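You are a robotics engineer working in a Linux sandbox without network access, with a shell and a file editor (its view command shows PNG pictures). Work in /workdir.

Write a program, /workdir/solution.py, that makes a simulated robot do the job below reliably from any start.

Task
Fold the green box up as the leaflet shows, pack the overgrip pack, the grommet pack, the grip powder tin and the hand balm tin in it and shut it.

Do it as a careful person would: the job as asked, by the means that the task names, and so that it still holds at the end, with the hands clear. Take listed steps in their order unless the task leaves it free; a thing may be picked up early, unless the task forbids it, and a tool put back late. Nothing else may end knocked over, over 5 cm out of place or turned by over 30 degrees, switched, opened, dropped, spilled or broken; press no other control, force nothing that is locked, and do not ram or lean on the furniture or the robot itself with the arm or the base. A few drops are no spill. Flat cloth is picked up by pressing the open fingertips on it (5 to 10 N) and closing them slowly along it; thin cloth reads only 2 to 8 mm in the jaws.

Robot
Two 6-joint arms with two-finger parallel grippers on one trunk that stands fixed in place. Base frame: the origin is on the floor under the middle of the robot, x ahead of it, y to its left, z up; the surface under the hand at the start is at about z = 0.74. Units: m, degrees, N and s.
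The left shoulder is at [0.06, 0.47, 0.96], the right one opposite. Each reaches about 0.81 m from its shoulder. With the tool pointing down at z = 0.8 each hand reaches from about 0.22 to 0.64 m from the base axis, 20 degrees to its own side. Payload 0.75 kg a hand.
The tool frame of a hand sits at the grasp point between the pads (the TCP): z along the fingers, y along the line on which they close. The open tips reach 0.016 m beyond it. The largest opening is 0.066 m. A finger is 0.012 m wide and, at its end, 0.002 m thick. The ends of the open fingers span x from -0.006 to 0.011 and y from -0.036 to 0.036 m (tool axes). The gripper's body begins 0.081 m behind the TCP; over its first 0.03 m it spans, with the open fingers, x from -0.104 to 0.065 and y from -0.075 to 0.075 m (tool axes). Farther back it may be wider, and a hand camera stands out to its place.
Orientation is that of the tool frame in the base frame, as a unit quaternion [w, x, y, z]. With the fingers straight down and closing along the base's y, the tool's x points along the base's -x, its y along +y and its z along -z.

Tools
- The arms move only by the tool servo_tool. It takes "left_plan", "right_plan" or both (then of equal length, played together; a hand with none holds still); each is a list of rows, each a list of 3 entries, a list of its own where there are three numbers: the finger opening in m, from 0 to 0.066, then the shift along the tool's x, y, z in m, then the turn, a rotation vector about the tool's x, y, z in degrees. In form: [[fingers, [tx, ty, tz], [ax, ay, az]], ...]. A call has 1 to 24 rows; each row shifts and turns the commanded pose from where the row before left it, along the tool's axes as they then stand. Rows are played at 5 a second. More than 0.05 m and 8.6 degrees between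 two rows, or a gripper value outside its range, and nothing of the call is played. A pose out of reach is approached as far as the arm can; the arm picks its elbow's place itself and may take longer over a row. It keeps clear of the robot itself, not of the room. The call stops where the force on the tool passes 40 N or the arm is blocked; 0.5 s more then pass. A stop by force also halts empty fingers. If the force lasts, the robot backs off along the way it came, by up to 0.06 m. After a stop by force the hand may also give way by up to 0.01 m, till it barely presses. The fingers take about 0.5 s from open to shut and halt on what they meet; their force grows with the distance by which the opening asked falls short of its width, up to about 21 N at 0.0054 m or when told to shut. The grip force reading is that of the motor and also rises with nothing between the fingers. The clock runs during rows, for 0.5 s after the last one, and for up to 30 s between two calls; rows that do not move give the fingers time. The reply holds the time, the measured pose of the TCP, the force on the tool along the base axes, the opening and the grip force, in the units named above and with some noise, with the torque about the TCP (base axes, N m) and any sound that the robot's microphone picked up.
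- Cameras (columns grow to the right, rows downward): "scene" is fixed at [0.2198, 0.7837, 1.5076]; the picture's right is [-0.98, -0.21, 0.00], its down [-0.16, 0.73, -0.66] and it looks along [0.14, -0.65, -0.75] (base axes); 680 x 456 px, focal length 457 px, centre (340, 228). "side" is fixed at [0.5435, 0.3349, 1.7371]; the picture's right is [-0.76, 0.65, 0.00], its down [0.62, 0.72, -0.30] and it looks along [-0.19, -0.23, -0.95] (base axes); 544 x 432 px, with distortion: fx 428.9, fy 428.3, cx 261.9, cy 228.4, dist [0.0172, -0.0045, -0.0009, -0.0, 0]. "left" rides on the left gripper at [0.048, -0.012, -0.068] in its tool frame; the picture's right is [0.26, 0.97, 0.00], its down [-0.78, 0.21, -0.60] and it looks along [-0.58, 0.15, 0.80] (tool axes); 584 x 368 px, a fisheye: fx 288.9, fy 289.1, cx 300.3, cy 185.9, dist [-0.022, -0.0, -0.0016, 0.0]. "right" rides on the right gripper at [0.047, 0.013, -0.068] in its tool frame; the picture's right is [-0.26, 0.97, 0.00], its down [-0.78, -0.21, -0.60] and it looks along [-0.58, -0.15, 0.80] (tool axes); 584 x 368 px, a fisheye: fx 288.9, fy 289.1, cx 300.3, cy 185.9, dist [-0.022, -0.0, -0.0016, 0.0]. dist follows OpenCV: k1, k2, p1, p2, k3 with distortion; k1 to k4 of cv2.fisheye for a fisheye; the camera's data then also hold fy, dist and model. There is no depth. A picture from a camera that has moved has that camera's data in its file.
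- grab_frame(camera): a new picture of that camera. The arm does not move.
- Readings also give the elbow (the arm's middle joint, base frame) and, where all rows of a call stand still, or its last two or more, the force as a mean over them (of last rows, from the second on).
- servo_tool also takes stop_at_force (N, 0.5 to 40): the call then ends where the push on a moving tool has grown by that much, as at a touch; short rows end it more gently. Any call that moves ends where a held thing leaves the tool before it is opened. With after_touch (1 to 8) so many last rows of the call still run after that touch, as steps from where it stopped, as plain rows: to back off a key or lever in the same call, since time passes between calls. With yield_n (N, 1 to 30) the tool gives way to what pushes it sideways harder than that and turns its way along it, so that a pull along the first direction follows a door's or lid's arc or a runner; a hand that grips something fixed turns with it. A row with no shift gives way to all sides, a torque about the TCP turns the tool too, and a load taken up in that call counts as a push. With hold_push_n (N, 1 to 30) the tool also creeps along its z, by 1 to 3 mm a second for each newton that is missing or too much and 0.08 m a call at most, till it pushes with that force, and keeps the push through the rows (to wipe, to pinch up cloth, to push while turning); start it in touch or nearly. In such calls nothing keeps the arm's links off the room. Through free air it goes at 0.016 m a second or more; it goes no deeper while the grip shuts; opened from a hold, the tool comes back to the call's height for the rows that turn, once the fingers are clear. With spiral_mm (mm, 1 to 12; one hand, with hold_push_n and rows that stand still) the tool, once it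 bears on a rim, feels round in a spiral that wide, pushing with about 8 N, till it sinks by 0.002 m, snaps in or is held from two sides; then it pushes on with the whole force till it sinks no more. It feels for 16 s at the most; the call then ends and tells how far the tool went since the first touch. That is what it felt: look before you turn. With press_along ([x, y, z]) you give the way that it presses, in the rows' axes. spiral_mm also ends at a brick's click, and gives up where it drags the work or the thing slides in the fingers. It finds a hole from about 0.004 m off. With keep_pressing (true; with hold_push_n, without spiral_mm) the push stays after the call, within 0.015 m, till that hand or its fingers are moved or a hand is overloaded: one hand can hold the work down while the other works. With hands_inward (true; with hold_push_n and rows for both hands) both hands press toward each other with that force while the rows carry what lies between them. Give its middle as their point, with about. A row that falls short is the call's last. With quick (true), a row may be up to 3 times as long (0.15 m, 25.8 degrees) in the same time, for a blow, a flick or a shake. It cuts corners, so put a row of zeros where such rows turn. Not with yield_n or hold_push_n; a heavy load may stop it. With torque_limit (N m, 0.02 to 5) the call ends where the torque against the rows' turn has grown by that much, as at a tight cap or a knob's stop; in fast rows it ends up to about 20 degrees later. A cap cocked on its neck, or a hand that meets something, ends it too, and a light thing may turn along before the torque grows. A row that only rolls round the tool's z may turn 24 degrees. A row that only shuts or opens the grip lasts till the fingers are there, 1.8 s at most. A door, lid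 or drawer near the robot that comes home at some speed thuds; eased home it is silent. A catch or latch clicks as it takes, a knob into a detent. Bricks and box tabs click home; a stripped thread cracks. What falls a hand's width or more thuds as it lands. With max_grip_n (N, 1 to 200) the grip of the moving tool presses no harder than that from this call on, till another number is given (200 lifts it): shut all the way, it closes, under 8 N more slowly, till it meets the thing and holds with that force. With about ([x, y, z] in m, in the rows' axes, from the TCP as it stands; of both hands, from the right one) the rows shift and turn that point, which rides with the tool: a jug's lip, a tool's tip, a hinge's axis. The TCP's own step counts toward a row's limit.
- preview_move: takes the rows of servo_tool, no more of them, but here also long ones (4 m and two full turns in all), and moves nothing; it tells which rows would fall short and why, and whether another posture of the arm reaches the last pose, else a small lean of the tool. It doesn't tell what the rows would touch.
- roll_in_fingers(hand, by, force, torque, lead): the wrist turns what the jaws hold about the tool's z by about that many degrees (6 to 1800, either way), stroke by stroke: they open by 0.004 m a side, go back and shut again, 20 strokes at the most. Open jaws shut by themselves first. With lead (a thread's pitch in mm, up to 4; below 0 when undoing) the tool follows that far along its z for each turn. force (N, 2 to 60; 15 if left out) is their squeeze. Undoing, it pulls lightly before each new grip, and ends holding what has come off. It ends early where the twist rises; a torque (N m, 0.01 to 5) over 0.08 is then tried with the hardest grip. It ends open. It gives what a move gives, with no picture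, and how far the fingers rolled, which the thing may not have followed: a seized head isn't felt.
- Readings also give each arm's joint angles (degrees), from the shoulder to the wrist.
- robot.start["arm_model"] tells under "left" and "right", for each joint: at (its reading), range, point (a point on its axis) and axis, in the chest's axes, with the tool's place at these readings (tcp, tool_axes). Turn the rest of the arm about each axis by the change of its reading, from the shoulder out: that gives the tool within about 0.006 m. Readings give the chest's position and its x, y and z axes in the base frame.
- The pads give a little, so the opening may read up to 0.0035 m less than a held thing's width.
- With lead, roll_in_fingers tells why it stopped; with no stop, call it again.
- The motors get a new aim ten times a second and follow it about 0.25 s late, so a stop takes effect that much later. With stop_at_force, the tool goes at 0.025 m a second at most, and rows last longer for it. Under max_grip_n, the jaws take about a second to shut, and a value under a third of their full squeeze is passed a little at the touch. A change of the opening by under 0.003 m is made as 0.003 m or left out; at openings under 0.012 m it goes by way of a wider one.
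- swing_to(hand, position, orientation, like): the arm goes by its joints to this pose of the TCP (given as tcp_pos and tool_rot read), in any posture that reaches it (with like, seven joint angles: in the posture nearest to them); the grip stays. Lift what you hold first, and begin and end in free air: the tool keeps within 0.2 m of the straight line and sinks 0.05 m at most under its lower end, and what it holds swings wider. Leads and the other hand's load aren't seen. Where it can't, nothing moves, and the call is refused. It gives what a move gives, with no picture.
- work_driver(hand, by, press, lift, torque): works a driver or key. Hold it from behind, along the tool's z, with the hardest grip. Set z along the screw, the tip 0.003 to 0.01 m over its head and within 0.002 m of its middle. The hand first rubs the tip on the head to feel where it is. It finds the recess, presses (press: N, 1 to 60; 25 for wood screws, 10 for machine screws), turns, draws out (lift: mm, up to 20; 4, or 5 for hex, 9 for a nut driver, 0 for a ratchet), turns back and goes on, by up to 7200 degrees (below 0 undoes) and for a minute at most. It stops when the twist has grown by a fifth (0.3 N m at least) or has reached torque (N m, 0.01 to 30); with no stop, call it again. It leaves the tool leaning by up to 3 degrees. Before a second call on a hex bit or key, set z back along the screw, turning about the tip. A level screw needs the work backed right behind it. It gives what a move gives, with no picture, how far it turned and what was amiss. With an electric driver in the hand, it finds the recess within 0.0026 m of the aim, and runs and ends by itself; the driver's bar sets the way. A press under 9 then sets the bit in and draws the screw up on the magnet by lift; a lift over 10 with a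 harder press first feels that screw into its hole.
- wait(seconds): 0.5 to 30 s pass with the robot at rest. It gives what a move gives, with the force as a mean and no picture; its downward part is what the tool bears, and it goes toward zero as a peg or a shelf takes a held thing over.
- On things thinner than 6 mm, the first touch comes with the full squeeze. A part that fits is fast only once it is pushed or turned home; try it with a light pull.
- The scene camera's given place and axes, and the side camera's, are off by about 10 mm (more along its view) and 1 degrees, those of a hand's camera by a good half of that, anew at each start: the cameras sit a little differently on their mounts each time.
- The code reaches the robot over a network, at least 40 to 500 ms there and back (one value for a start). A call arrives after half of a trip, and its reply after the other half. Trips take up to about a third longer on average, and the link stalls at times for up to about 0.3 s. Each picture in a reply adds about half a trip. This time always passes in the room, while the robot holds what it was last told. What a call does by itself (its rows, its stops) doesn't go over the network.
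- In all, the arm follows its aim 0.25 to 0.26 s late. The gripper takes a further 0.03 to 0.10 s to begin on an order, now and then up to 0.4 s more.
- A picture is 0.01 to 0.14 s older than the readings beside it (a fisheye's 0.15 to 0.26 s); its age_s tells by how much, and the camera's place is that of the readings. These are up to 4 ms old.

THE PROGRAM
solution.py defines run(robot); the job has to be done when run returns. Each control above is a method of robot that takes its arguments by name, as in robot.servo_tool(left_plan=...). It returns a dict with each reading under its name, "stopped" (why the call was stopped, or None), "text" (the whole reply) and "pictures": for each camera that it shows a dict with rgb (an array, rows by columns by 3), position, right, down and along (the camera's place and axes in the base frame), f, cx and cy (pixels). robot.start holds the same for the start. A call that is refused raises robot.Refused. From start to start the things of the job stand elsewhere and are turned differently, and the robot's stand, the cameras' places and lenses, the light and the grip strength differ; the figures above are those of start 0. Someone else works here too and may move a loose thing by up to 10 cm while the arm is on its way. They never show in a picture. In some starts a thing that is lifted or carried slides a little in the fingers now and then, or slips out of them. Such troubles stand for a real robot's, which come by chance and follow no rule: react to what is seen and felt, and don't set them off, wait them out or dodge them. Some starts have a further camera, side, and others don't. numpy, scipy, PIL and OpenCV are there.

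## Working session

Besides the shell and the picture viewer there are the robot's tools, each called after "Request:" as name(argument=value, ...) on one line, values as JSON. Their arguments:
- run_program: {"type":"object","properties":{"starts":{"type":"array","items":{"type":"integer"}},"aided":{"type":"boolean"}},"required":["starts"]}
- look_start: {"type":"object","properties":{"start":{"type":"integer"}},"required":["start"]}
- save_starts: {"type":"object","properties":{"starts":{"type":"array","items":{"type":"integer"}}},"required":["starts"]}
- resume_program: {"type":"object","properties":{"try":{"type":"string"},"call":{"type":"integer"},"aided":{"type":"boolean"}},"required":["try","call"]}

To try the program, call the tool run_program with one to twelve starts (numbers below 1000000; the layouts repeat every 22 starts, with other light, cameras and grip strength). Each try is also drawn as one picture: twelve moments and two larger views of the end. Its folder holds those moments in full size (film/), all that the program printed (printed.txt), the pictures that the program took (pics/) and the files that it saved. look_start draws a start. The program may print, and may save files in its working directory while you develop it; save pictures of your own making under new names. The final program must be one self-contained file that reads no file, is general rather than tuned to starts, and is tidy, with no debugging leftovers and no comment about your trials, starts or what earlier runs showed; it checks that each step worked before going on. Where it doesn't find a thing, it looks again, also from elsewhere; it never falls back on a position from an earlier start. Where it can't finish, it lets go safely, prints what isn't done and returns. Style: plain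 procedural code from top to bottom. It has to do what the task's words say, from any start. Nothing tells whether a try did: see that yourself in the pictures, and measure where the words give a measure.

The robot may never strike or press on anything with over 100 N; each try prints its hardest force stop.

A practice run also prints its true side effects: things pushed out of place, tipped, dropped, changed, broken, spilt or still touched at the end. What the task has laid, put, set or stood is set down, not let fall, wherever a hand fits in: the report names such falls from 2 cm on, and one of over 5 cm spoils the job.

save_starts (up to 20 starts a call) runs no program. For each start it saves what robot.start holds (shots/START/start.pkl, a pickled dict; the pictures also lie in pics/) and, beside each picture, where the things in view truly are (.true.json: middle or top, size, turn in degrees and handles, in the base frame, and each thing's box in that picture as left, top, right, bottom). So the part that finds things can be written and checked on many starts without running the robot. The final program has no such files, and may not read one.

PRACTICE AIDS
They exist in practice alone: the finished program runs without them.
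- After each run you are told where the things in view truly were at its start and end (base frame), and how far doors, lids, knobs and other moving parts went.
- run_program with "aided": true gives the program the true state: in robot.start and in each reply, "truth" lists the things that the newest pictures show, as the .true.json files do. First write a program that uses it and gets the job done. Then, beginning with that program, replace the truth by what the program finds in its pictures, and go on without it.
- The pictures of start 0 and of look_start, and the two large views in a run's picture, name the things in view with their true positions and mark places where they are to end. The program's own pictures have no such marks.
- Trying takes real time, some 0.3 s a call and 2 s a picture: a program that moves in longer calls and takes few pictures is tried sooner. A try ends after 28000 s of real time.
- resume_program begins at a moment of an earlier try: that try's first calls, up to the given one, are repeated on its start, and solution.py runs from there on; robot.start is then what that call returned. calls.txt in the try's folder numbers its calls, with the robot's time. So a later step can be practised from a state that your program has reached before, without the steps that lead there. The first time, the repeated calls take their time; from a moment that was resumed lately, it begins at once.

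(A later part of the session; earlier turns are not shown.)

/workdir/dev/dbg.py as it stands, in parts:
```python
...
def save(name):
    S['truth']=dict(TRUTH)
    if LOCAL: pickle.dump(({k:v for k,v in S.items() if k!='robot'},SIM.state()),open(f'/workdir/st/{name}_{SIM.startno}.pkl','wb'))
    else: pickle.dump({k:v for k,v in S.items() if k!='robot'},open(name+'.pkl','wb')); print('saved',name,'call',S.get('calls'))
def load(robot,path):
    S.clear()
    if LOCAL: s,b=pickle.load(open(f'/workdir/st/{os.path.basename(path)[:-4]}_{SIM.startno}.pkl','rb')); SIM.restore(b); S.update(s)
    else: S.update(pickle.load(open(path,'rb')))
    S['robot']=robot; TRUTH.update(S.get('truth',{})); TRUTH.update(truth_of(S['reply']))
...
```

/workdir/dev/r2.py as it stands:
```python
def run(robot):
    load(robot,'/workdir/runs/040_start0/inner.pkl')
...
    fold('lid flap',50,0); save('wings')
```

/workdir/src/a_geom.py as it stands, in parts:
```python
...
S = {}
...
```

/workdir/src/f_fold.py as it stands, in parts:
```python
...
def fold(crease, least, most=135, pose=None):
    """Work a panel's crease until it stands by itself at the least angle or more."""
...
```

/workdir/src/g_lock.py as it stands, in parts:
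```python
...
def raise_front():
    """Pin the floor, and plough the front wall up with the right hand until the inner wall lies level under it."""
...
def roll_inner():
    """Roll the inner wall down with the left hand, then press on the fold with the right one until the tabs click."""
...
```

```bash
cd /workdir && cat src/f_fold.py src/g_lock.py src/i_shut.py
```

```text
# ---------------------------------------------------------------- folding

FLANK = {-1: "left", 1: "right"}

# Where the fingers straddle each small panel: a point on its crease, its way out and its length.
SET = 0.655      # the share of a fold, beyond 12 degrees, that a crease keeps
STRADDLE = {"lid flap": ((0, 272.5), Y, 45.1), "inner wall": ((0, -136.3), -Y, 52.0)}
for sx, flank in FLANK.items():
    STRADDLE[flank + " side"] = ((86.5 * sx, 0), sx * X, 53.2)
    STRADDLE[flank + " lid wing"] = ((82.5 * sx, 217), sx * X, 44.7)


def straddle(root, out, back, tilt, gap, force=0):
    """The aim with one fingertip on the card behind a crease and the other out beyond the panel."""
    def aim_at(lean, back, tilt, gap, force):
        axes = tool(0, 0, -90 * abs(out[0])) @ turn(Y * lean)
        side = np.sign(axes[:, 1] @ box_axes() @ out)
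        point = np.r_[root, 3 + 2.4 * sin(max(tilt, 0)) + 4.8 * abs(sin(lean))] - back * out
        return finger(point, turn(box_axes() @ np.cross(out, Z) * tilt) @ axes, -side, min(66, gap), -force * Z)

    lean = easiest("left", lambda lean: [aim_at(lean, 5, a, 60, 20) for a in (0, 45)], (0, -8, 8, -16, 16))
    return aim_at(lean, back, tilt, gap, force)


def grip_force(hand):
    return S["reply"][hand + "_finger_force"]


def land(hand, aim):
    """Come down onto the card and build up the aim's push."""
    fly(hand, raised(aim, 8), 75)
    move(hand, raised(aim, 0), between(raised(aim, 0), aim, 0.5), aim, step=0.003, free=False)


def within_reach(aims):
    return [aim for aim in aims if room("left", aim) > -1]


def pry(crease):
    """Pin the card with one finger, press the other on a panel's edge and rock the hand to raise it."""
    (root, out, length), rest = STRADDLE[crease], max(0, slope(crease))
    reach = length * (cos(rest) - 0.1 * sin(rest))
    back = min(12, 62.5 - reach)
    land("left", straddle(root, out, back, -2, back + reach + 6, 22))
    steps = [(-2, 0), (-2, 4.5), (-2, 4.5), (0, 4.5), (2, 4.5), (4, 7.5)] + [(tilt, 7.5) for tilt in range(6, 45, 4)]
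    move("left", *within_reach([straddle(root, out, back, tilt, back + reach - squeeze, 22) for tilt, squeeze in steps]),
         step=0.002, free=False)
    tell('rocked', 'left'); shot('rocked')
    pause(2)
    tip, axes, opening, push = S["left"]["aim"]
    move("left", (tip + axes[:, 1] * np.sign(axes[2, 1]) * (OPEN - opening) / 2, axes, OPEN, push / 2), step=0.004, free=False)
    lift_off("left", 25)


def upright(crease):
    """Pin the card with one finger and draw a half-raised panel upright with the other."""
    root, out, _ = STRADDLE[crease]
    back, steps = (14, [(0, 32), (0, 19)]) if crease == "inner wall" else (11, [(0, 32), (10, 14), (26, 12)])
    land("left", straddle(root, out, back, 0, 66, 18))
    move("left", *[straddle(root, out, back, tilt, gap, 18) for tilt, gap in steps], step=0.002, free=False)
    pause(2)
    tell('upright', 'left')
    move("left", straddle(root, out, back, 0, 55 if crease == "inner wall" else 36, 10), step=0.004, free=False)
    lift_off("left", 16)


def bend(crease, most, pose=None):
    """Pinch an upright panel and bend it over so far that it stays up; then tow the blank by it, if asked."""
    root, out, length = STRADDLE[crease]

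    def aim_at(a, force=0, tilt=48):
        point = np.r_[root, 1.5] + (length - 15) * (cos(a) * out + sin(a) * Z)
        return finger(point, straddle(root, out, 0, min(tilt, a - 84), 0)[1], 0, 0, -force * Z)

    tilt = easiest("left", lambda tilt: [aim_at(most, 15, tilt)], (48, 43, 38, 33, 28))
    around = raised(straddle(root, out, 13, 0, 44), length - 20)
    if np.linalg.norm(S["left"]["aim"][0] - around[0]) > 0.03:
        fly("left", around, 75)
    move("left", around, aim_at(84), aim_at(84), free=False)
    tell('pinched', 'left')
    move("left", *[aim_at(a, 4, tilt) for a in np.linspace(90, 86 + tilt, 6)], step=0.005, free=False)
    tell('tilted', 'left')
    move("left", *[aim_at(a, 11, tilt) for a in np.linspace(90 + tilt, most, 6)], step=0.004, free=False, max_grip_n=8)
    pause(5)
    tell('bent', 'left'); shot('bent', (90 * abs(out[0]), 10, .4))
    move("left", *[aim_at(a, 0, tilt) for a in np.linspace(most, 90, 7)], step=0.006, free=False, max_grip_n=200)
    if pose is not None:
        drag("left", pose)
    around = raised(straddle(root, out, 15, 0, 30), length - 16)
    move("left", around, around, raised(around, 35), step=0.015)


def slope(crease):
    return angle(crease) + angle("wall top") * (crease == "inner wall")


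def fold(crease, least, most=135, pose=None):
    """Work a panel's crease until it stands by itself at the least angle or more."""
    for _ in range(9):
        if slope(crease) >= least:
            return
        try:
            if slope(crease) < 24:
                pry(crease)
            else:
                if slope(crease) < 58:
                    upright(crease)
                if most:
                    bend(crease, most, pose)
        except Setback as e:
            print(e)
            recover("left")
        look(); tell('rest')
    raise RuntimeError(f"the {crease} does not come up")


def drag(hand, pose):
    """Slide the box, held by one hand, to another place on the table."""
    tip, axes, opening, push = S[hand]["aim"]
    grip, own, start, aims = in_box(tip), box_axes().T @ axes, S["x"][:3].copy(), []
    for t in np.linspace(0.2, 1, 5):
        S["x"][:3] = start + t * (pose - start)
        aims.append((at(*grip), box_axes() @ own, opening, push))
    move(hand, *aims, step=0.008, free=False)


# A finger's sweeps round an ear: the ear's angle, and the hand's twist, opening, lean and tilt.
FIRST_SWEEP = np.array([(-15, 90, 66, 18, 2), (33, 90, 25, 18, 2), (50, 65, 16, 18, 2), (62, 45, 20, 14, 2),
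                        (95, 30, 28, 5, 2), (108, 20, 33, 0, 2), (132, 10, 46, 0, 2)]).T
SECOND_SWEEP = np.array([(42, 146, 65, 14, 3), (70, 136, 46, 14, 3), (100, 112, 31, 14, 6), (125, 78, 37, 14, 12),
                         (145, 63, 58, 14, 18), (156, 56, 66, 14, 20)]).T


def turn_ear(sx, sy, most):
    """Pin the card beside an ear with one finger, and sweep the ear in with the other like a pair of compasses."""
    rest = angle(ear_name(sx, sy))
    second = rest > 48
    sweep = SECOND_SWEEP if second else FIRST_SWEEP
    pin = (11, 60) if second else (39, 119)
    flip = -1 if second and sx * sy > 0 else 1

    def aim_at(a, force=16):
        twist, gap, lean, tilt = (np.interp(a, sweep[0], row) for row in sweep[1:])
        axes = tool(0, 0, twist * sx * sy) @ turn(X * tilt * sy) @ turn(Y * (lean * sx - 4 * flip)) * [flip, flip, 1]
        return finger((pin[0] * sx, pin[1] * sy, 4), axes, sy * flip, gap, -force * Z)

    land("left", aim_at(rest - 22))
    for aa in np.array_split(np.linspace(rest - 10, most, 20), 4):
        move("left", *[aim_at(a) for a in aa], step=0.006, free=False)
        tell(f'ear {aa[-1]:.0f}', 'left'); shot('ear', (-60, 40, .45))
    pause(4)
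    move("left", *[aim_at(a, 10) for a in np.linspace(most, SET * (most - 12) - 8, 10)], step=0.006, free=False)
    lift_off("left", 70)
    look(); tell('rest')


def square_side(sx):
    """Draw a side back upright after the ears have pushed it out."""
    root, out, _ = STRADDLE[FLANK[sx] + " side"]
    land("left", straddle(root, out, 25, 0, 62, 14))
    move("left", *[straddle(root, out, 25, 0, gap, 14) for gap in (17, 17, 17, 36)], step=0.003, free=False)
    lift_off("left", 70)
    look(); tell('squared')


def stand_by():
    """Take the right hand up and out of the left one's way."""
    fly("right", (np.array([0.33, -0.17, TABLE + 0.13]), attitude(65, 20), OPEN, 0 * Z), 110)


def fold_ears():
    for most in (112, 156):
        for sx, sy in ((-1, 1), (1, -1), (-1, -1), (1, 1)):
            turn_ear(sx, sy, most)


def ear_name(sx, sy):
    return FLANK[sx] + (" back ear" if sy > 0 else " front ear")


# ---------------------------------------------------------------- the front wall

def on_panel(panel, x, reach, *angles):
    """Place, in the box's axes, of a point on a panel's outside when the creases that lead to it stand so."""
    state, name = S["x"].copy(), panel
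    for value in angles[::-1]:
        state[INDEX[name]], name = value, PANELS[name][0]
    origin, axes = panel_frames(state)[panel]
    crease = PANELS[panel][1][1]
    return in_box(origin + axes @ [x, crease + reach * np.sign(crease), -3.5] / 1000)


def prod(point, push=(0, 0, 0), gap=0):
    """The aim of the right hand that reaches in from the front, one finger above the other."""
    span = np.linalg.norm((at(*point) - SHOULDER["right"])[:2])
    pitch = np.interp(span, (0.5, 0.6, 0.66, 0.74), (27, 36, 44, 55))
    return finger(point, attitude(bearing("right", at(*point)) - 10, pitch, 0, -90), 0, gap, push)


def raise_front():
    """Pin the floor, and plough the front wall up with the right hand until the inner wall lies level under it."""
    def plough(wall, inner, reach, force):
        push = force * np.array([0, sin(wall + inner), cos(wall + inner)])
        return prod(on_panel("inner wall", -56, reach, wall, 9, inner), push)

    land("left", finger((0, 25, 3.5), tool(0, -20), 0, 0, -20 * Z))
    fly("right", prod((-56, -195, 15)), 70)
    stages = ((0, 10, 36, 0), (3, 44, 15, 2), (20, 48, 11, 3), (38, 48, 11, 3), (56, 48, 11, 3), (74, 48, 13, 3), (86, 50, 20, 3), (90, 75, 22, 5))
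    move("right", *[plough(*stage) for stage in stages], step=0.006, free=False)
    tell('roof', 'right'); shot('pl', (180, 10, .4))


def roll_inner():
    """Roll the inner wall down with the left hand, then press on the fold with the right one until the tabs click."""
    def roller(y, z, gap, force=0):
        return finger((52, y, z), tool(-5, 0), 1, gap, -force * Z)

    lift_off("left", 75)
    move("left", roller(-20, 80, 45), roller(-52, 75, 45))
    move("left", roller(-52, 54, 45, 4), step=0.006, free=False)
    tell('both', 'left'); shot('both', (-30, 30, .5))
    move("right", prod((-56, -58, 76)), prod((-60, -80, 85)))
    move("left", *[roller(*a, 6) for a in ((-52, 46, 34), (-55, 36, 24), (-61, 28, 16), (-66, 20, 11), (-68, 13, 8))], step=0.003, free=False)
    tell('rolled', 'left'); shot('roll', (180, 10, .3))
    S["x"][:2] = at(0, in_box(tip_pose("left")[0])[1] + 73, 0)[:2]
    move("right", prod((-56, -68, 76)), prod((-56, -68, 66)), step=0.008)
    for force in (20, 25, 29, 33, 37):
        if S["clicks"] >= 2:
            break
        with suppress(Setback):
            play({"right": track_through("right", [prod((-56, -68, 59), (0, force / 5, -force))] * 4, 0.002),
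                  "left": track_through("left", [roller(-68, 18 - 0.3 * force, 8, 6)], 0.001)}, free=False)
        tell(f'press {force}', 'right')
    move("right", prod((-56, -68, 66)), prod((-56, -110, 100)), step=0.01, free=False)
    tell('released')
    move("left", roller(-73, 13, 0), roller(-73, 13, 0), free=False)
    stand_by()
    drag("left", pose_for(92, 0.11, 0.36))
    move("left", roller(-45, 15, 56), roller(-45, 15, 56), roller(-45, 75, 56), step=0.015)
    look(); tell('rolled')


# ---------------------------------------------------------------- the lid

def from_behind(point, facing=0, force=0, lean=42, gap=0):
    """The aim of the left hand that reaches in from behind the box and pushes on a face that is turned so far."""
    return finger(point, tool(0, -lean), -1, gap, force * np.array([0, -sin(facing), cos(facing)]))


def raise_lid():
    """Hold the box by its front wall, and bring back wall and lid over by pushing on the flap."""
    def on_flap(wall, lid, reach, lean=42, gap=0):
        flap = angle("lid flap") + 8
        return from_behind(on_panel("lid flap", 20, reach, wall, lid, flap), min(170, wall + lid + flap - 20), 2, lean, gap)

    land("right", prod((-40, -71.5, 57), (0, 4, -24)))
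    tell('hold', 'right')
    fly("left", from_behind((20, 318, 16)), 90)
    for a in [(0, 0, 14), (10, 8, 15), (25, 10, 16), (40, 10, 17, 42, 30), (55, 10, 18, 42, 60), (70, 10, 19, 40, 60), (85, 10, 20, 36, 60), (90, 20, 21, 32, 60), (90, 33, 22, 28, 60)]:
        move("left", on_flap(*a), step=0.012, free=False)
        tell('up', 'left')
    move("right", prod((-40, -72, 64)), prod((-45, -125, 70)), step=0.008, free=False)
    for a in [(90, 42, 22, 24, 60), (90, 52, 22, 20, 60)]:
        move("left", on_flap(*a), step=0.006, free=False)
        tell('over', 'left'); shot('lid', (180, 10, .4), at_=(0, 0, .08))


def tuck_flap():
    """Hold the lid by its hinge with the left hand, and guide the flap in with the right one."""
    def on_lid(lid, reach, lean, gap=56):
        return from_behind(on_panel("lid", 20, reach, 90, lid), 170, min(4, 250 / reach), lean, gap)

    def guide(lid, flap, reach=29, force=5):
        return prod(on_panel("lid flap", -35, reach, 90, lid, flap), (0, force, -force / 4))

    for a in ((58, 162, 32, 60), (62, 150, 32, 60), (62, 125, 28, 60), (62, 47, 24, 66), (63, 47, 38, 66), (63, 47, 38)):
        move("left", on_lid(*a), step=0.006, free=False)
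        tell('lid', 'left'); shot('lid', (180, 10, .4), at_=(0, 0, .08))
    move("right", prod((-35, -115, 125)), raised(guide(63, 50, force=0), 8))
    for a in ((63, 70), (64, 88), (66, 106), (71, 106), (75, 106, 27)):
        play({"right": track_through("right", [guide(*a)] * 2, 0.004), "left": track_through("left", [on_lid(a[0], 47, 38 - 0.6 * (a[0] - 63))], 0.001)}, free=False)
        tell(f'{a}', 'right'); shot('flap', (180, 10, .4), at_=(0, 0, .08))
    move("right", prod((-35, -85, 72)), prod((-35, -90, 110)), prod((-20, -45, 108)), step=0.01, free=False)
    tell('let go', 'left')
    lift_off("left", 80)
    move("right", prod((-20, -55, 57), (0, 0, -10)), step=0.005, free=False)
    pause(3)
    tell('pressed', 'right'); shot('flap', (180, 10, .4), at_=(0, 0, .08))
    lift_off("right", 80)
    look(); tell('shut')
```

```bash
cd /workdir && for f in mk flt lsim.py dev/dbg.py dev/x1.py dev/y1.py dev/y4.py dev/y5.py dev/y6.py dev/y7.py dev/r0.py dev/r2.py dev/r3.py; do echo "=== $f"; cat $f; done
```

```text
=== mk
#!/bin/bash
cat src/*.py dev/dbg.py $@ > solution.py; echo "run=quiet(run)" >> solution.py
=== flt
#!/bin/bash
sed 's/.FE.T:[0-9]*//g; s/[FI].[LR]FE:[0-9]*//g; s/R-*1.T:[0-9]*//g; s/  */ /g' | cut -c1-${1:-170}
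=== lsim.py
"""python lsim.py exp.py[,more.py] start [start...] : runs the experiment's run() in the local sim"""
import glob,sys,time,os
os.environ['OMP_NUM_THREADS']=os.environ['OPENBLAS_NUM_THREADS']='1'
for f in sorted(glob.glob('/workdir/src/*.py'))+['dev/dbg.py','dev/sim.py']+sys.argv[1].split(','): exec(compile(open(f).read(),f,'exec'))
from plot import grid
LOCAL=True
os.system('rm -f /workdir/v/m.png')
def shot(tag,*views,**k):
    if os.environ.get('V'):
        for v in views or [(-60,30)]: SIM.film.append(SIM.view(*v,tag=tag,**k))
for n in sys.argv[2:]:
    t=time.time(); SIM=Sim(int(n),**eval(os.environ.get('P','{}'))); print(f'--- start {n} k={SIM.k:.2f} mu={SIM.mu:.2f}')
    try: run(Counting(SIM))
    except RuntimeError as e: print('ERROR',e)
    print(f'sim {SIM.d.time:.0f}s real {time.time()-t:.0f}s hardest {SIM.hardest:.0f}',SIM.notes or '')
    if SIM.film: grid(SIM.film,int(os.environ['V']))
=== dev/dbg.py
import pickle, sys, os
np.set_printoptions(precision=1,suppress=True,linewidth=200)
SHORT={'front wall':'F','wall top':'T','inner wall':'I','back wall':'B','lid':'Lid','lid flap':'Fl','left side':'LS','right side':'RS','left front ear':'LFE','left back ear':'LBE','right front ear':'RFE','right back ear':'RBE','left lid wing':'LW','right lid wing':'RW'}
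TRUTH={}; LOG=[]; LOCAL=False; TOLD={}
def truth_of(reply):
    return {t['name'].replace('green box ',''):t for t in reply.get('truth') or []}
def shot(*a,**k): pass
def vs(v,f='%.0f'): return ','.join(f%x for x in v)
def tell(tag,*hands):
    T=TRUTH; b=T['green box']; now={SHORT[n]:T[n]['now'] for n in SHORT if n in T}
    now.update(x=b['centre'][0]*1000,y=b['centre'][1]*1000,yaw=b['yaw'],tilt=b['tilt'])
    s=' '.join(f"{n}={v:.0f}" for n,v in now.items() if abs(v-TOLD.get(n,0))>1.2); TOLD.update({n:v for n,v in now.items() if abs(v-TOLD.get(n,0))>1.2})
    for h in hands: s+=f" |{h[0]} miss {vs(in_box(tip_pose(h)[0])-in_box(S[h]['aim'][0]))} g{S[h]['opening']*1000:.0f}/{S['reply'][h+'_finger_force']:.0f}"+('' if LOCAL else f" F {vs(S['reply'][h+'_contact_force']@box_axes())}")
    if LOCAL:
        if hands: s+=' |'+' '.join(f"{SHORT.get(a,a)}/{SHORT.get(b,b)}:{np.linalg.norm(w):.0f}".replace('left finger','L').replace('right finger','R') for (a,b),w in SIM.contacts().items() if np.linalg.norm(w)>.6 and ('table' not in(a,b) or 'finger' in a+b))
        if SIM.notes: s+=f' !!{SIM.notes}'.replace('np.float64',''); SIM.notes={}
    print(f"[{S['reply']['t']:.0f}] {tag}: {s}",S['reply']['stopped'] or '',[v for k,v in S['reply'].items() if 'sound' in k or 'heard' in k] or '')
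class Counting:
    def __init__(s,r): s.r=r; s.start=r.start; s.Refused=r.Refused; TRUTH.clear(); TOLD.clear(); TRUTH.update(truth_of(r.start))
    def __getattr__(s,n):
        f=getattr(s.r,n)
        def g(**k):
            v=f(**k); S['calls']=S.get('calls',0)+1
            if v.get('truth'): TRUTH.update(truth_of(v))
            if not LOCAL: LOG.append(dict({k:x for k,x in v.items() if k!='pictures'},call=S['calls'],tool=n,camera=k.get('camera'),x=S['x'].copy(),cmd={h:S[h].get('command') for h in HANDS},aim={h:S[h].get('aim') for h in HANDS},lead={h:S[h].get('lead') for h in HANDS}))
            return v
        return g
def save(name):
    S['truth']=dict(TRUTH)
    if LOCAL: pickle.dump(({k:v for k,v in S.items() if k!='robot'},SIM.state()),open(f'/workdir/st/{name}_{SIM.startno}.pkl','wb'))
    else: pickle.dump({k:v for k,v in S.items() if k!='robot'},open(name+'.pkl','wb')); print('saved',name,'call',S.get('calls'))
def load(robot,path):
    S.clear()
    if LOCAL: s,b=pickle.load(open(f'/workdir/st/{os.path.basename(path)[:-4]}_{SIM.startno}.pkl','rb')); SIM.restore(b); S.update(s)
    else: S.update(pickle.load(open(path,'rb')))
    S['robot']=robot; TRUTH.update(S.get('truth',{})); TRUTH.update(truth_of(S['reply']))
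def quiet(f):
    def g(robot):
        try: f(Counting(robot))
        except Exception:
            import traceback; print(traceback.format_exc()[-400:])
        pickle.dump(LOG,open('log.pkl','wb'))
        pass
    return g
def true_box(): b=TRUTH['green box']; return np.r_[b['centre'][:2],b['yaw']]
def local_begin(robot):
    S.clear(); S.update(robot=robot,left={},right={},x=np.zeros(83),P=np.eye(83)*1e-8,fixed=[]); take_readings(robot.start)
    for h in HANDS: restart_command(h,0.008,0.008)
    S['bias']=np.zeros(3); cheat()
    for h in HANDS: swing(h,*tip_pose(h))
def cheat():
    S['x'][:3]=true_box()+S['bias']+(SIM.rng.normal(0,1,3)*[5e-4,5e-4,.15] if LOCAL else 0)
    for n in CREASES:
        if n in TRUTH: S['x'][INDEX[n]]=TRUTH[n]['now']
def tell_reach(h,track):
    a=min(track,key=lambda a:room(h,a)); print('REACH',h,vs(in_box(a[0])),'q',vs(joints_for(h,a[0]-a[1]@TIP,a[1])))
=== dev/x1.py
def setup(robot):
    begin(robot)
    pics=[tagged(p,n) for n,p in robot.start['pictures'].items()]
    print([fit(p,finger_edges,(40,25,12,6,3,3)) for p in pics if p['name'] in HANDS])
    S['x'][:3]=find_blank(pics)[1]
    print([fit(p,box_edges,(25,15,8,4,3)) for p in pics])
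    for h in HANDS: swing(h,forward(h,S[h]['q'])[0],DOWN)
    for h,o,sg in(('left','right',1),('right','left',-1)):
        move(o,([0.3,-sg*0.42,1.0],attitude(sg*15)),step=0.04)
        for (x,y,z),pitch,roll,tw in(((0,110,110),-5,0,-70),((-30,100,80),25,10,-30),((-30,80,90),0,0,70),((-20,120,80),35,-10,50),((0,100,70),5,0,0)):
            fly(h,hover(h,at(x,sg*y,z),pitch+5*(sg<0),sg*roll,sg*tw),0); pic=picture(h); n=fit(pic,finger_edges,(4,3)),fit(pic,box_edges,(25,12,6,3,3))
    print(S['x'][:3]*[1000,1000,1])
    LAY=pickle.load(open('/workdir/layouts.pkl','rb')); i=min(range(22),key=lambda i:np.linalg.norm((np.r_[LAY[i]['green box']['centre'][:2],LAY[i]['green box']['yaw']]-true_box())*[1,1,.002]))
    for n,t in LAY[i].items(): TRUTH.setdefault(n,t)
    S['edge']={0:.175,1:.21,2:.25,3:.21,4:.19,5:.215,6:.24,7:.21,8:.19,9:.19,10:.25,11:.19,12:.285,13:.17,14:.175,15:.215,16:.24,17:.24,18:.24,19:.18,20:.195,21:.18}[i]
    S['bias']=S['x'][:3]-true_box(); print('bias',S['bias']*[1000,1000,1]); save('cal')
=== dev/y1.py
def look(*a,**k):
    if not LOCAL: S['robot'].grab_frame(camera='side' if 'side' in S['fixed'] else 'scene')
    cheat()
def pose_for(front,least,cx=.39):
    t=TRUTH['goods board']; R=turn(Z*t['yaw']); e=EDGE[SIM.startno%22] if LOCAL else S['edge']
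    pts=np.array([t['centre']+R@[a,b,0] for a in np.linspace(-.075,.075,9) for b in np.linspace(-.12,.12,13)])
    for cy in np.arange(least,.4,.005):
        yaw=-8
        b=(pts-[cx,cy,0])@turn(Z*yaw)*1000
        if not((abs(b[:,0])<100)&(b[:,1]>-front)).any(): return np.array([cx,cy,yaw])+S['bias']
def first():
    move('right',([.3,-.35,.98],))
    fold('right side',74,135,pose_for(215,.2)); save('A')
    fold('left side',74); save('sides')
def ears():
    fold_ears()
    save('ears')
def run(robot):
    local_begin(robot); first(); ears(); roll_front(); save('locked')
=== dev/y4.py
def place(pose,**tops):
    """put the blank at a pose with creases folded to given max angles and released"""
    inv={v:k for k,v in SHORT.items()}; d=SIM.d; a=SIM.m.joint('box').qposadr[0]
    d.qpos[a:a+7]=[pose[0],pose[1],.7415,cos(pose[2]/2),0,0,sin(pose[2]/2)]
    for k,t in tops.items():
        for n in ({'S':['LS','RS'],'FE':['LFE','RFE'],'BE':['LBE','RBE'],'W':['LW','RW']}.get(k,[k])):
            i=CREASES.index(inv[n]); SIM.top[i]=t; SIM.rest[i]=.605*(t-15); d.qpos[SIM.cq[i]]=np.radians(SIM.rest[i]+(t-SIM.rest[i])/9)
    SIM.run(.3); TRUTH.update(truth_of(SIM.reply())); cheat()
def run(robot):
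    local_begin(robot); move('right',([.3,-.35,.98],))
    p=pose_for(215,.2); p[0]=.37
    for _ in range(2): place(p,**eval(os.environ.get('C','dict(S=145,FE=150,BE=150,I=70,T=15)'))); tell('placed')
    raise_front(); roll_inner(); save('locked')
=== dev/y5.py
def run(robot):
    load(robot,'locked.pkl')
    for c in ('right lid wing','left lid wing'): fold(c,90,164)
    fold('lid flap',50,0); save('wings')
=== dev/y6.py
def run(robot):
    load(robot,"wings.pkl"); fold("right lid wing",90,164); fold("left lid wing",92,164); save("wings")
=== dev/y7.py
def run(robot):
    load(robot,"wings.pkl"); raise_lid(); tuck_flap()
=== dev/r0.py
def look():
    for c in S['fixed']+['left']: S['robot'].grab_frame(camera=c)
    cheat()
=== dev/r2.py
def run(robot):
    load(robot,'/workdir/runs/041_start0/roof.pkl')
    roll_and_press(); stand_by(); save('locked')
=== dev/r3.py
def look(*a,**k):
    if not LOCAL: S['robot'].grab_frame(camera='left')
    cheat()
def pry(root,out,length,twist,up_to,force=20,drift=0.4):
    back=min(12,61.5-length)
    base=tool(0,0,twist); side=np.sign(base[:,1]@box_axes()@out); axis=box_axes()@np.cross(out,Z)
    def aim_at(a,squeeze,f):
        reach,rise=back+length*cos(a)+sin(a),length*sin(a)-2.5
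        tilt=atan(rise,reach)
        return finger(np.r_[root,3+2.4*sin(max(tilt,0))]-(back+drift*a)*out,turn(axis*tilt)@base,-side,min(66,np.hypot(reach,rise)-squeeze),-f*(Z+.3*out*(squeeze>0)*(drift>0)))
    fly('left',raised(aim_at(0,-6,0),8),60)
    move('left',aim_at(0,-6,0),aim_at(0,-6,force/2),aim_at(0,-6,force),step=.003,free=False); tell('down','left')
    move('left',aim_at(0,0,force),aim_at(0,5,force),free=False); tell(f'shut {S["left"]["opening"]*1000:.1f}','left')
    for a in range(10,up_to+1,10):
        move('left',aim_at(a-5,5,force),aim_at(a,5,force),free=False); tell(f'{a} {S["left"]["opening"]*1000:.1f} {S["left"]["aim"][2]*1000:.1f}','left')
        if S['reply']['left_finger_force']<1.5: break
    pause(1)
    move('left',aim_at(a,5,0),aim_at(a,-10,0),raised(aim_at(a,-10,0),30),step=.01); look(); tell('rest')
def run(robot):
    if LOCAL: local_begin(robot)
    else: load(robot,'/workdir/runs/024_start1/over.pkl'); lift_off('right')
    move('right',([.3,-.35,.95],))
    pry((86.5,40),X,53.2,-90,40); pry((82.5,217),X,44.7,-90,40); pry((-82.5,217),-X,44.7,-90,40,drift=0); pry((0,272.5),Y,45.1,0,40)
```

```bash
cd /workdir && cat dev/sim.py
```

```text
"""Local stand-in for the robot (dev only). Needs the src functions in the namespace (exec'ed by lsim.py)."""
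import mujoco, pickle
from scipy.spatial.transform import Rotation as Rot
LAY=pickle.load(open('/workdir/layouts.pkl','rb'))
EDGE={0:.175,1:.21,2:.25,3:.21,4:.19,5:.215,6:.24,7:.21,8:.19,9:.19,10:.25,11:.19,12:.285,13:.17,14:.175,15:.215,16:.24,17:.24,18:.24,19:.18,20:.195,21:.18}
ITEM={'overgrip pack':(.45,.2,.7),'grommet pack':(.1,.35,.8),'grip powder tin':(.9,.8,.1),'hand balm tin':(.95,.95,.95)}
def fs(v): return ' '.join('%.6g'%x for x in np.ravel(v))
class Refused(Exception): pass
class Sim:
    Refused=Refused
    def __init__(s,start,k=None,mu=None,err=1.0,pose=None):
        rng=s.rng=np.random.default_rng(start); L=LAY[start%22]; s.startno=start
        s.k=k=k or rng.uniform(.125,.195); s.mu=mu=mu or rng.uniform(.36,.54)
        s.kp=np.degrees(np.array([2.6,4.8,5.4,2.0,2.3,.6]))*np.exp(rng.normal(0,.12,6)); fr=np.radians(STICK)*s.kp*np.exp(rng.normal(0,.1,6))
        s.sag=SAG*(1+rng.normal(0,.03,6)); s.fr=fr
        assets=''; body=''; act=''; eq=''
        def fing(sg):
            v=[]
            for t in(0,95):
                for x in(-.8-.365*t,8.8+.2*t):
                    for y in(.101*t+.15,2.4+.427*t): v.append([x,sg*y,15.3-t])
            return np.array(v)/1000
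        for sg in(1,-1): assets+=f'<mesh name="f{sg}" vertex="{fs(fing(sg))}"/>'
        for h in HANDS:
            def J(i,ax): return f'<joint name="{h}{i}" axis="{fs(ax)}" frictionloss="{fr[i]}" solreffriction=".004 1" solimpfriction=".999 .9999 .001" damping="{s.kp[i]*.09}" armature="{[.1,.4,.4,.14,.05,.02][i]}"/>'
            own='contype="2" conaffinity="5"' if h=='left' else 'contype="4" conaffinity="3"'
            e=np.array([sin(CRANK),0,cos(CRANK)])*UPPER
            def box(n,lo,hi): lo,hi=np.array(lo)/1000,np.array(hi)/1000; return f'<geom name="{h} {n}" type="box" pos="{fs((lo+hi)/2)}" size="{fs((hi-lo)/2)}" mass=".1" {own} rgba=".35 .35 .38 1"/>'
            F=''.join(f'<body gravcomp="1"><joint name="{h}f{sg}" type="slide" axis="0 {sg} 0" range="0 .0335" armature=".24" damping="60"/><geom name="{h} finger{sg}" type="mesh" mesh="f{sg}" mass=".08" {own} rgba="{".5 .3 .3" if sg>0 else ".3 .3 .5"} 1"/><geom name="{h} finger pad{sg}" type="box" pos=".004 {sg*.0008} .0053" size=".0048 .0008 .0098" mass="0" {own}/></body>' for sg in(1,-1))
            body+=f'''<body pos="{fs(SHOULDER[h])}" gravcomp="1">{J(0,Z)}<geom type="sphere" size=".04" mass=".5" {own} rgba=".3 .3 .3 1"/><body gravcomp="1">{J(1,Y)}<geom name="{h} upper" type="capsule" fromto="0 0 0 {fs(e)}" size=".03" mass=".8" {own} rgba=".3 .3 .3 1"/>
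<body pos="{fs(e)}" gravcomp="1">{J(2,Y)}<geom name="{h} fore" type="capsule" fromto="0 0 0 0 0 {FORE}" size=".033" mass=".5" {own} rgba=".3 .3 .3 1"/><body pos="0 0 {FORE}" gravcomp="1">{J(3,Z)}<geom size=".02" mass=".1" {own}/><body gravcomp="1">{J(4,Y)}<geom name="{h} wrist" type="capsule" fromto="0 0 0 0 0 .04" size=".033" mass=".1" {own} rgba=".3 .3 .3 1"/>
<body name="{h}" pos="0 0 {WRIST}" gravcomp="1">{J(5,Z)}{box("palm",[-35,-52,-135],[35,52,-81])}{box("d405",[-104,-23,-125],[-35,23,-81])}{box("fisheye",[30,-29,-95],[65,29,-62])}{F}</body></body></body></body></body></body>'''
            act+=''.join(f'<position joint="{h}{i}" kp="{s.kp[i]}"/>' for i in range(6))+f'<position joint="{h}f1" kp="{4*21/.0054}" forcerange="-42 42"/>'
            eq+=f'<joint joint1="{h}f1" joint2="{h}f-1" solref=".004 1" solimp=".999 .9999 .001"/>'
        def panel(n):
            nonlocal assets
            par,pt,ax,o=PANELS[n]; pp=np.array(PANELS[par][1] if par else (0,0)); o=np.array(o,float)-pt
            if 'ear' in n: o[(abs(o[:,0])<90)&(abs(o[:,1])<1),0]*=91.3/89.5
            if n=='inner wall': o[:,1]=np.maximum(o[:,1],-51)
            area=cv2.contourArea(np.float32(o))*1e-6
            g=f'name="{n}" mass="{area*.45}" priority="1" friction="{mu} .002 .0001" condim="3" solref=".005 1" solimp=".99 .999 .001" rgba=".2 .6 .35 1" conaffinity="7"'
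            if len(o)==4 and abs(area*1e6-np.prod(np.ptp(o,axis=0)))<1: G=f'<geom type="box" pos="{fs(np.r_[o.mean(0),0]/1000)}" size="{fs(np.r_[np.ptp(o,axis=0),3]/2000)}" {g}/>'
            else: assets+=f'<mesh name="{n}" vertex="{fs([np.r_[p,z]/1000 for p in o for z in(-1.5,1.5)])}"/>'; G=f'<geom type="mesh" mesh="{n}" {g}/>'
            kids=''.join(panel(c) for c in PANELS if PANELS[c][0]==n)
            if not par: return G+kids
            return f'<body name="{n}" pos="{fs(np.r_[np.array(pt)-pp,0]/1000)}"><joint name="{n}" axis="{fs(ax)}" solreffriction=".004 1" solimpfriction=".999 .9999 .001" range="-.6 3.1" solreflimit=".005 1" solimplimit=".99 .999 .001" armature="2e-5" damping=".004"/>{G}{kids}</body>'
        b=L['green box']; pose=pose or (*b['centre'][:2],b['yaw'])
        body+=f'<body name="floor" pos="{pose[0]} {pose[1]} .7415" euler="0 0 {np.radians(pose[2])}"><freejoint name="box"/>{panel("floor")}</body>'
        for n,c in ITEM.items():
            t=L[n]; sz=np.array(t['size'])/2
            body+=f'<body name="{n}" pos="{fs(t["centre"])}" euler="0 0 {np.radians(t["yaw"])}"><freejoint name="{n}"/><geom name="{n}" type="{"cylinder" if "tin" in n else "box"}" size="{fs(sz[1:] if "tin" in n else sz)}" mass=".03" friction=".6" condim="4" rgba="{fs(c)} 1" conaffinity="7"/></body>'
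        t=L['goods board']; e=EDGE[start%22]
        body+=f'<geom name="board" type="box" pos="{fs(t["centre"][:2])} .744" size=".075 .12 .004" euler="0 0 {np.radians(t["yaw"])}" rgba=".55 .33 .15 1" conaffinity="7"/><geom name="table" type="box" pos="{e+.4} 0 .69" size=".4 .9 .05" friction=".8" rgba=".85 .75 .55 1" conaffinity="7"/><geom name="platform" type="box" pos="-.03 0 .795" size=".2 .7 .035" rgba=".2 .2 .22 1" conaffinity="7"/>'
        s.xml=f'<mujoco><compiler angle="radian"/><option timestep=".002" cone="elliptic" impratio="20" integrator="implicitfast" noslip_iterations="3"/><default><geom solref=".005 1" solimp=".99 .999 .001"/></default><asset>{assets}</asset><worldbody>{body}</worldbody><actuator>{act}</actuator><equality>{eq}</equality></mujoco>'
        m=s.m=mujoco.MjModel.from_xml_string(s.xml); d=s.d=mujoco.MjData(m)
        s.cj=np.array([m.joint(n).id for n in CREASES]); s.cq=m.jnt_qposadr[s.cj]
        ln={'front wall':172,'wall top':160,'inner wall':132,'back wall':172,'lid':165,'lid flap':155}
        s.M=np.array([k/146*ln.get(n,48 if 'ear' in n else 130 if 'wing' in n else 146) for n in CREASES])*rng.uniform(.9,1.1,14)*1.1; s.top=np.full(14,15.); m.jnt_stiffness[s.cj]=s.M/.26; m.dof_frictionloss[m.jnt_dofadr[s.cj]]=s.M*.1
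        s.rest=np.zeros(14); s.locked=False; s.notes={}; s.film=[]; s.sound=[]; s.hardest=0
        s.qa={h:m.joint(h+'0').qposadr[0] for h in HANDS}; s.off={h:rng.normal(0,1,6)*[.07,.07,.1,.2,.15,.3]*err for h in HANDS}
        s.cmd={}; s.qc={}; s.g={}; s.gc={}; s.lag={}; s.gmax=42*rng.uniform(.85,1.15)
        for h,p in zip(HANDS,([.34,.10,1.04],[.325,-.14,1.04])):
            s.cmd[h]=(np.array(p),DOWN.copy()); s.lag[h]=s.qc[h]=q=inverse(h,*s.cmd[h]); s.g[h]=s.gc[h]=OPEN
            d.qpos[s.qa[h]:s.qa[h]+8]=np.r_[np.radians(q+s.sag*weight_on(q)*.7),.033,.033]
        m.actuator_forcerange[[6,13]]=-s.gmax,s.gmax
        s.run(.5); s.start=s.reply()
    def angles(s): return np.degrees(s.d.qpos[s.cq])
    def run(s,T,goal=None):
        m,d=s.m,s.d; n=int(round(T/.02)); q0=dict(s.qc); sag={}
        for h in HANDS:
            w=weight_on(s.qc[h])+[0,1.2,0,0,0,0]; sag[h]=s.sag*w
            if hasattr(s,'F'): w=w+.8*np.degrees(jacobian(s.qc[h])[:3].T@s.F[h])
            m.dof_frictionloss[m.joint(h+'1').dofadr[0]]=s.fr[1]+np.radians(RUB[1]*abs(w[1]))*s.kp[1]
        for i in range(n):
            for j,h in enumerate(HANDS):
                if goal and h in goal: s.qc[h]=q0[h]+(goal[h]-q0[h])*(i+1)/n
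                s.lag[h]=s.lag[h]+(s.qc[h]-s.lag[h])*.2; s.gc[h]+=np.clip(s.g[h]-s.gc[h],-.0026,.0026)
                d.ctrl[7*j:7*j+6]=np.radians(s.lag[h]+sag[h]); d.ctrl[7*j+6]=s.gc[h]/2
            mujoco.mj_step(m,d,10); a=s.angles()
            s.rest=np.maximum(s.rest,.53*(a-15)); s.rest+=np.maximum(0,.625*(a-15)-s.rest)*.02/4
            s.top=np.maximum(s.top,a); m.jnt_stiffness[s.cj[3*s.locked:]]=(s.M*np.interp(s.top,(15,30),(1.02,.9))/np.radians(s.top-.53*(s.top-15)))[3*s.locked:]
            if not s.locked and abs(a[:3].sum()-270)<2 and abs(a[0]-90)<6 and abs(a[1]-90)<12: s.locked=True; s.sound.append('heard: click, click'); s.rest[:3]=90; m.jnt_stiffness[s.cj[:3]]=3
            m.qpos_spring[s.cq]=np.radians(s.rest)
        s.watch()
    def contacts(s):
        out={}; f=np.zeros(6)
        for i in range(s.d.ncon):
            c=s.d.contact[i]; mujoco.mj_contactForce(s.m,s.d,i,f); a,b=[s.m.geom(g).name.replace(' pad','') for g in c.geom]
            w=c.frame.reshape(3,3).T@f[:3]
            if a>b: a,b,w=b,a,-w
            out[a,b]=out.get((a,b),0)+w
        return out
    def watch(s):
        s.F={h:np.zeros(3) for h in HANDS}
        for (a,b),w in s.contacts().items():
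            n=np.linalg.norm(w); ab=a+'/'+b
            for h in HANDS: s.F[h]+=w*(b.startswith(h+' finger')-a.startswith(h+' finger'))
            arm=[x.split()[0] in HANDS and x not in PANELS for x in(a,b)]
            if n>.02 and (all(arm) or any(x in ab for x in('palm','d405','fisheye','wrist','fore','upper','platform')) or 'board' in ab and not any(x in ab for x in ITEM)): s.notes[ab]=max(s.notes.get(ab,0),round(n,1))
        s.hardest=max(s.hardest,*[np.linalg.norm(f) for f in s.F.values()])
    def read_force(s,h):
        q=np.degrees(s.d.qpos[s.qa[h]:s.qa[h]+6]); j=7*HANDS.index(h)
        return -np.linalg.pinv(np.degrees(jacobian(q)[:3]).T)@s.d.actuator_force[j:j+6]
    def reply(s,stopped=None):
        r={'t':s.d.time,'stopped':stopped,'text':' '.join(s.sound),'pictures':{}}
        if s.sound: r['sound']=s.sound
        s.sound=[]
        for j,(h,side) in enumerate(zip(HANDS,(-1,1))):
            q=np.degrees(s.d.qpos[s.qa[h]:s.qa[h]+6])+s.off[h]; p,R=forward(h,q)
            r.update({h+'_joint angles':np.insert(q*[side,1,1,side,1,side],2,0).round(1),h+'_tcp_pos':p,h+'_opening':s.d.qpos[s.qa[h]+6:s.qa[h]+8].sum(),h+'_contact_force':s.read_force(h),h+'_mean force':s.read_force(h),h+'_finger_force':round(abs(s.d.actuator_force[7*j+6])/2,1)})
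        R=s.d.body('floor').xmat.reshape(3,3)
        r['truth']=[dict(name='green box',centre=s.d.body('floor').xpos.copy(),yaw=round(atan(R[1,0],R[0,0]),1),tilt=round(np.degrees(np.arccos(min(1,R[2,2])))))]+[dict(name='green box '+n,now=a) for n,a in zip(CREASES,s.angles())]
        for n in ITEM: R=s.d.body(n).xmat.reshape(3,3); r['truth'].append(dict(name=n,centre=s.d.body(n).xpos.copy(),yaw=atan(R[1,0],R[0,0])))
        r['truth'].append(LAY[s.startno%22]['goods board'])
        return r
    def servo_tool(s,left_plan=None,right_plan=None,max_grip_n=None,stop_at_force=None):
        plans={h:p for h,p in zip(HANDS,(left_plan,right_plan)) if p}; stopped=None; jit={h:s.rng.normal(0,1,6)*([4e-4]*3+[.15]*3) for h in HANDS}
        for h in plans:
            if max_grip_n: s.m.actuator_forcerange[7*HANDS.index(h)+6]=-min(s.gmax,2*max_grip_n),s.gmax
        for i in range(len(list(plans.values())[0])):
            goal={}
            for h,plan in plans.items():
                g,sh,tu=plan[i]; p,R=s.cmd[h]; s.cmd[h]=(p+R@sh,R@turn(tu)); q=inverse(h,s.cmd[h][0]+jit[h][:3],turn(jit[h][3:])@s.cmd[h][1])
                goal[h]=np.clip(q,[-175,-104,12,-175,-105,-175],[175,70,178,175,126,175])-s.off[h]
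                if g<=0: s.g[h]=-.006
                elif abs(g-s.g[h])>=.0015: s.g[h]=min(OPEN,s.g[h]+np.sign(g-s.g[h])*max(.003,abs(g-s.g[h])))
            s.run(.2,goal)
            if max(np.linalg.norm(s.F[h]) for h in plans)>40: 
                stopped='force'
                for h in plans: q=np.degrees(s.d.qpos[s.qa[h]:s.qa[h]+6]); s.qc[h]=q; s.cmd[h]=forward(h,q+s.off[h])
                break
        s.run(.8); return s.reply(stopped)
    def swing_to(s,hand,position,orientation):
        s.cmd[hand]=(np.array(position),Rot.from_quat(np.roll(orientation,-1)).as_matrix()); s.run(1.5,{hand:inverse(hand,*s.cmd[hand])-s.off[hand]}); s.run(.8); return s.reply()
    def wait(s,seconds): s.run(seconds); return s.reply()
    def grab_frame(s,camera): return s.reply()
    def state(s): return pickle.dumps({k:v for k,v in s.__dict__.items() if k!='film'})
    def restore(s,b): s.__dict__.update(pickle.loads(b))
    def view(s,az,el,span=.36,at_=(0,0,.05),W=320,H=240,tag=''):
        b=s.d.body('floor'); R=b.xmat.reshape(3,3); R=turn(Z*atan(R[1,0],R[0,0])); c=b.xpos+R@at_
        f=-R@[cos(az)*cos(el),sin(az)*cos(el),sin(el)]; r=R@[-sin(az),cos(az),0]; dn=np.cross(f,r); D=.9
        u,v=np.meshgrid((np.arange(W)-W/2)/W*span/D,(np.arange(H)-H/2)/W*span/D); vec=unit(f+u[...,None]*r+v[...,None]*dn)
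        gid=np.zeros(W*H,np.int32); dist=np.zeros(W*H); nor=np.zeros(W*H*3); s.m.geom_group[[s.m.geom(n).id for n in('platform','left upper','right upper','left fore','right fore')]]=3
        mujoco.mj_multiRay(s.m,s.d,c-f*D,vec.ravel(),np.array([1,1,1,0,0,0],np.uint8),1,-1,gid,dist,nor,W*H,5.)
        nor=nor.reshape(-1,3); sh=.55+.55*(nor@unit(-f*.6-dn*.7+r*.35)); im=np.where(gid[:,None]<0,1,s.m.geom_rgba[gid,:3]*sh[:,None]).reshape(H,W,3); g=gid.reshape(H,W)
        im[(g!=np.roll(g,1,0))|(g!=np.roll(g,1,1))]*=.45
        im=np.ascontiguousarray(np.clip(im[...,::-1]*255,0,255)).astype(np.uint8); cv2.putText(im,tag,(3,13),0,.45,(0,0,200),1); return im
```

```bash
cd /workdir && cat > dev/r2.py <<'EOF'
def run(robot):
    load(robot,'/workdir/runs/040_start0/inner.pkl')
    S['clicks']=0
    raise_front(); roll_inner(); save('locked')
    for c in ('right lid wing','left lid wing'): fold(c,88,164)
    fold('lid flap',50,0); save('wings')
EOF
ls runs/040_start0/*.pkl; ./mk dev/y1.py dev/x1.py dev/r0.py dev/r2.py
```

```text
runs/040_start0/ears.pkl
runs/040_start0/inner.pkl
runs/040_start0/log.pkl
```

Request:
resume_program(try="040_start0", call=336, aided=true)

```text
start 0: the program ran to its end; ended at 689 s after 17 calls; force stops 3, the hardest at 40 N; side effects: kit box front is still touched; kit box roll is still touched; kit box inner is still touched; picture: runs/044_start0/film.png
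truly, at the start (base frame, m): green box middle [0.35, 0.233, 0.741], turned -27.0 degrees; overgrip pack middle [0.346, -0.09, 0.758], turned -2.0 degrees; green box inside top [0.35, 0.234, 0.743], turned -27.0 degrees; grommet pack middle [0.426, -0.092, 0.758], turned -2.0 degrees; grip powder tin middle [0.342, -0.195, 0.758], turned -2.0 degrees; hand balm tin middle [0.422, -0.197, 0.758], turned -2.0 degrees; goods board middle [0.383, -0.146, 0.746], turned -2.0 degrees; green box front wall middle [0.303, 0.141, 0.741], turned to -0.0 degrees (shut 90.0, open 0.0); green box wall top middle [0.289, 0.114, 0.741], turned to -0.0 degrees (shut 90.0, open 0.0); green box right front ear middle [0.404, 0.09, 0.741], turned to -0.0 degrees (shut 90.0, open 0.0); green box inner wall middle [0.276, 0.088, 0.741], turned to -0.0 degrees (shut 90.0, open 0.0); green box right side middle [0.451, 0.182, 0.741], turned to -0.0 degrees (shut 90.0, open 0.0); green box left front ear middle [0.202, 0.193, 0.741], turned to -0.0 degrees (shut 90.0, open 0.0); green box left side middle [0.249, 0.284, 0.741], turned to -0.0 degrees (shut 90.0, open 0.0); box leaflet middle [0.64, 0.123, 0.873], turned -102.0 degrees; green box back wall middle [0.396, 0.325, 0.741], turned to -0.0 degrees (shut 90.0, open 0.0)
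truly, at the end (base frame, m): green box middle [0.392, 0.203, 0.755], turned 25.0 degrees; overgrip pack middle [0.346, -0.09, 0.758], turned -2.0 degrees; green box inside top [0.391, 0.204, 0.757], turned 25.0 degrees; grommet pack middle [0.426, -0.092, 0.758], turned -2.0 degrees; grip powder tin middle [0.342, -0.195, 0.758], turned -2.0 degrees; hand balm tin middle [0.422, -0.197, 0.758], turned -2.0 degrees; green box right front ear middle [0.477, 0.16, 0.772], turned to 89.6 degrees (shut 90.0, open 0.0); green box left front ear middle [0.373, 0.112, 0.785], turned to 89.6 degrees (shut 90.0, open 0.0); green box front wall middle [0.426, 0.133, 0.778], turned to 89.6 degrees (shut 90.0, open 0.0); green box inner wall middle [0.424, 0.139, 0.779], turned to 99.6 degrees (shut 90.0, open 0.0); green box wall top middle [0.428, 0.136, 0.805], turned to 80.8 degrees (shut 90.0, open 0.0); green box right side middle [0.474, 0.239, 0.772], turned to 88.8 degrees (shut 90.0, open 0.0); green box left side middle [0.316, 0.167, 0.791], turned to 88.8 degrees (shut 90.0, open 0.0); green box right back ear middle [0.416, 0.296, 0.779], turned to 84.2 degrees (shut 90.0, open 0.0); green box left back ear middle [0.309, 0.252, 0.793], turned to 74.7 degrees (shut 90.0, open 0.0); box leaflet middle [0.647, 0.123, 0.873], turned -101.0 degrees
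truly, parts that move: green box front wall turns from 90 (shut) to 0 (open) degrees: -0 at the start, -0.5 to 90.6 on the way, 89.6 at the end; green box wall top turns from 90 (shut) to 0 (open) degrees: -0 at the start, -0 to 80.8 on the way, 80.8 at the end; green box right front ear turns from 90 (shut) to 0 (open) degrees: -0 at the start, -15.6 to 146 on the way, 89.6 at the end; green box inner wall turns from 90 (shut) to 0 (open) degrees: -0 at the start, -0 to 123.5 on the way, 99.6 at the end; green box right side turns from 90 (shut) to 0 (open) degrees: -0 at the start, -0 to 143.7 on the way, 88.8 at the end; green box left front ear turns from 90 (shut) to 0 (open) degrees: -0 at the start, -29.7 to 148.1 on the way, 89.6 at the end; green box left side turns from 90 (shut) to 0 (open) degrees: -0 at the start, -0 to 149 on the way, 88.8 at the end; green box back wall turns from 90 (shut) to 0 (open) degrees: -0 at the start, -0.5 to 0.4 on the way, 0 at the end
[668] roof: F=91 T=16 I=67 LS=88 RS=84 LFE=94 LBE=75 RFE=92 RBE=84 x=411 y=240 yaw=9 |r miss 3,-2,0 g0/15 F -6,-14,10  
[673] both: I=94 LFE=92 |l miss -1,-1,2 g44/0 F 3,-3,10  
[679] rolled: T=50 I=124 RS=87 LFE=90 RFE=90 x=416 y=235 |l miss 4,-6,15 g11/15 F -11,12,21  
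[683] press 20: T=67 I=113 |r miss -6,3,1 g0/15 F 7,10,16  
[685] press 25: T=80 I=101 RS=89 x=414 |r miss -6,2,0 g0/16 F 9,11,20  
[686] press 29:  |r miss -6,2,-0 g0/16 F 6,8,25  ['click, click']
[689] STOP: T=81 I=100 x=392 y=203 yaw=25 tilt=7 stopped in row 8 (right hand): the force on the tool passed its limit at 40 N (the readings are from after the stop); the commanded pose is now the measured one 
^^^
  File "solution.py", line 293, in move
    play({hand: track + track[-1:]}, free, **options)
    ~~~~^^^^^^^^^^^^^^^^^^^^^^^^^^^^^^^^^^^^^^^^^^^^^
  File "solution.py", line 270, in play
    raise Setback(stopped)
<run_path>.Setback: stopped in row 8 (right hand): the force on the tool passed its limit at 40 N (the readings are from after the stop); the commanded pose is now the measured one
```

```bash
cd /workdir && ls runs/044_start0/film | head -20; tail -5 runs/044_start0/calls.txt | cut -c1-200
```

```text
00_0s.png
01_27s.png
02_60s.png
03_89s.png
04_116s.png
05_150s.png
06_210s.png
07_268s.png
08_339s.png
09_424s.png
10_560s.png
11_689s.png
349 681.0 s servo_tool
350 683.3 s servo_tool
351 684.8 s servo_tool
352 686.3 s servo_tool
353 688.6 s servo_tool
```

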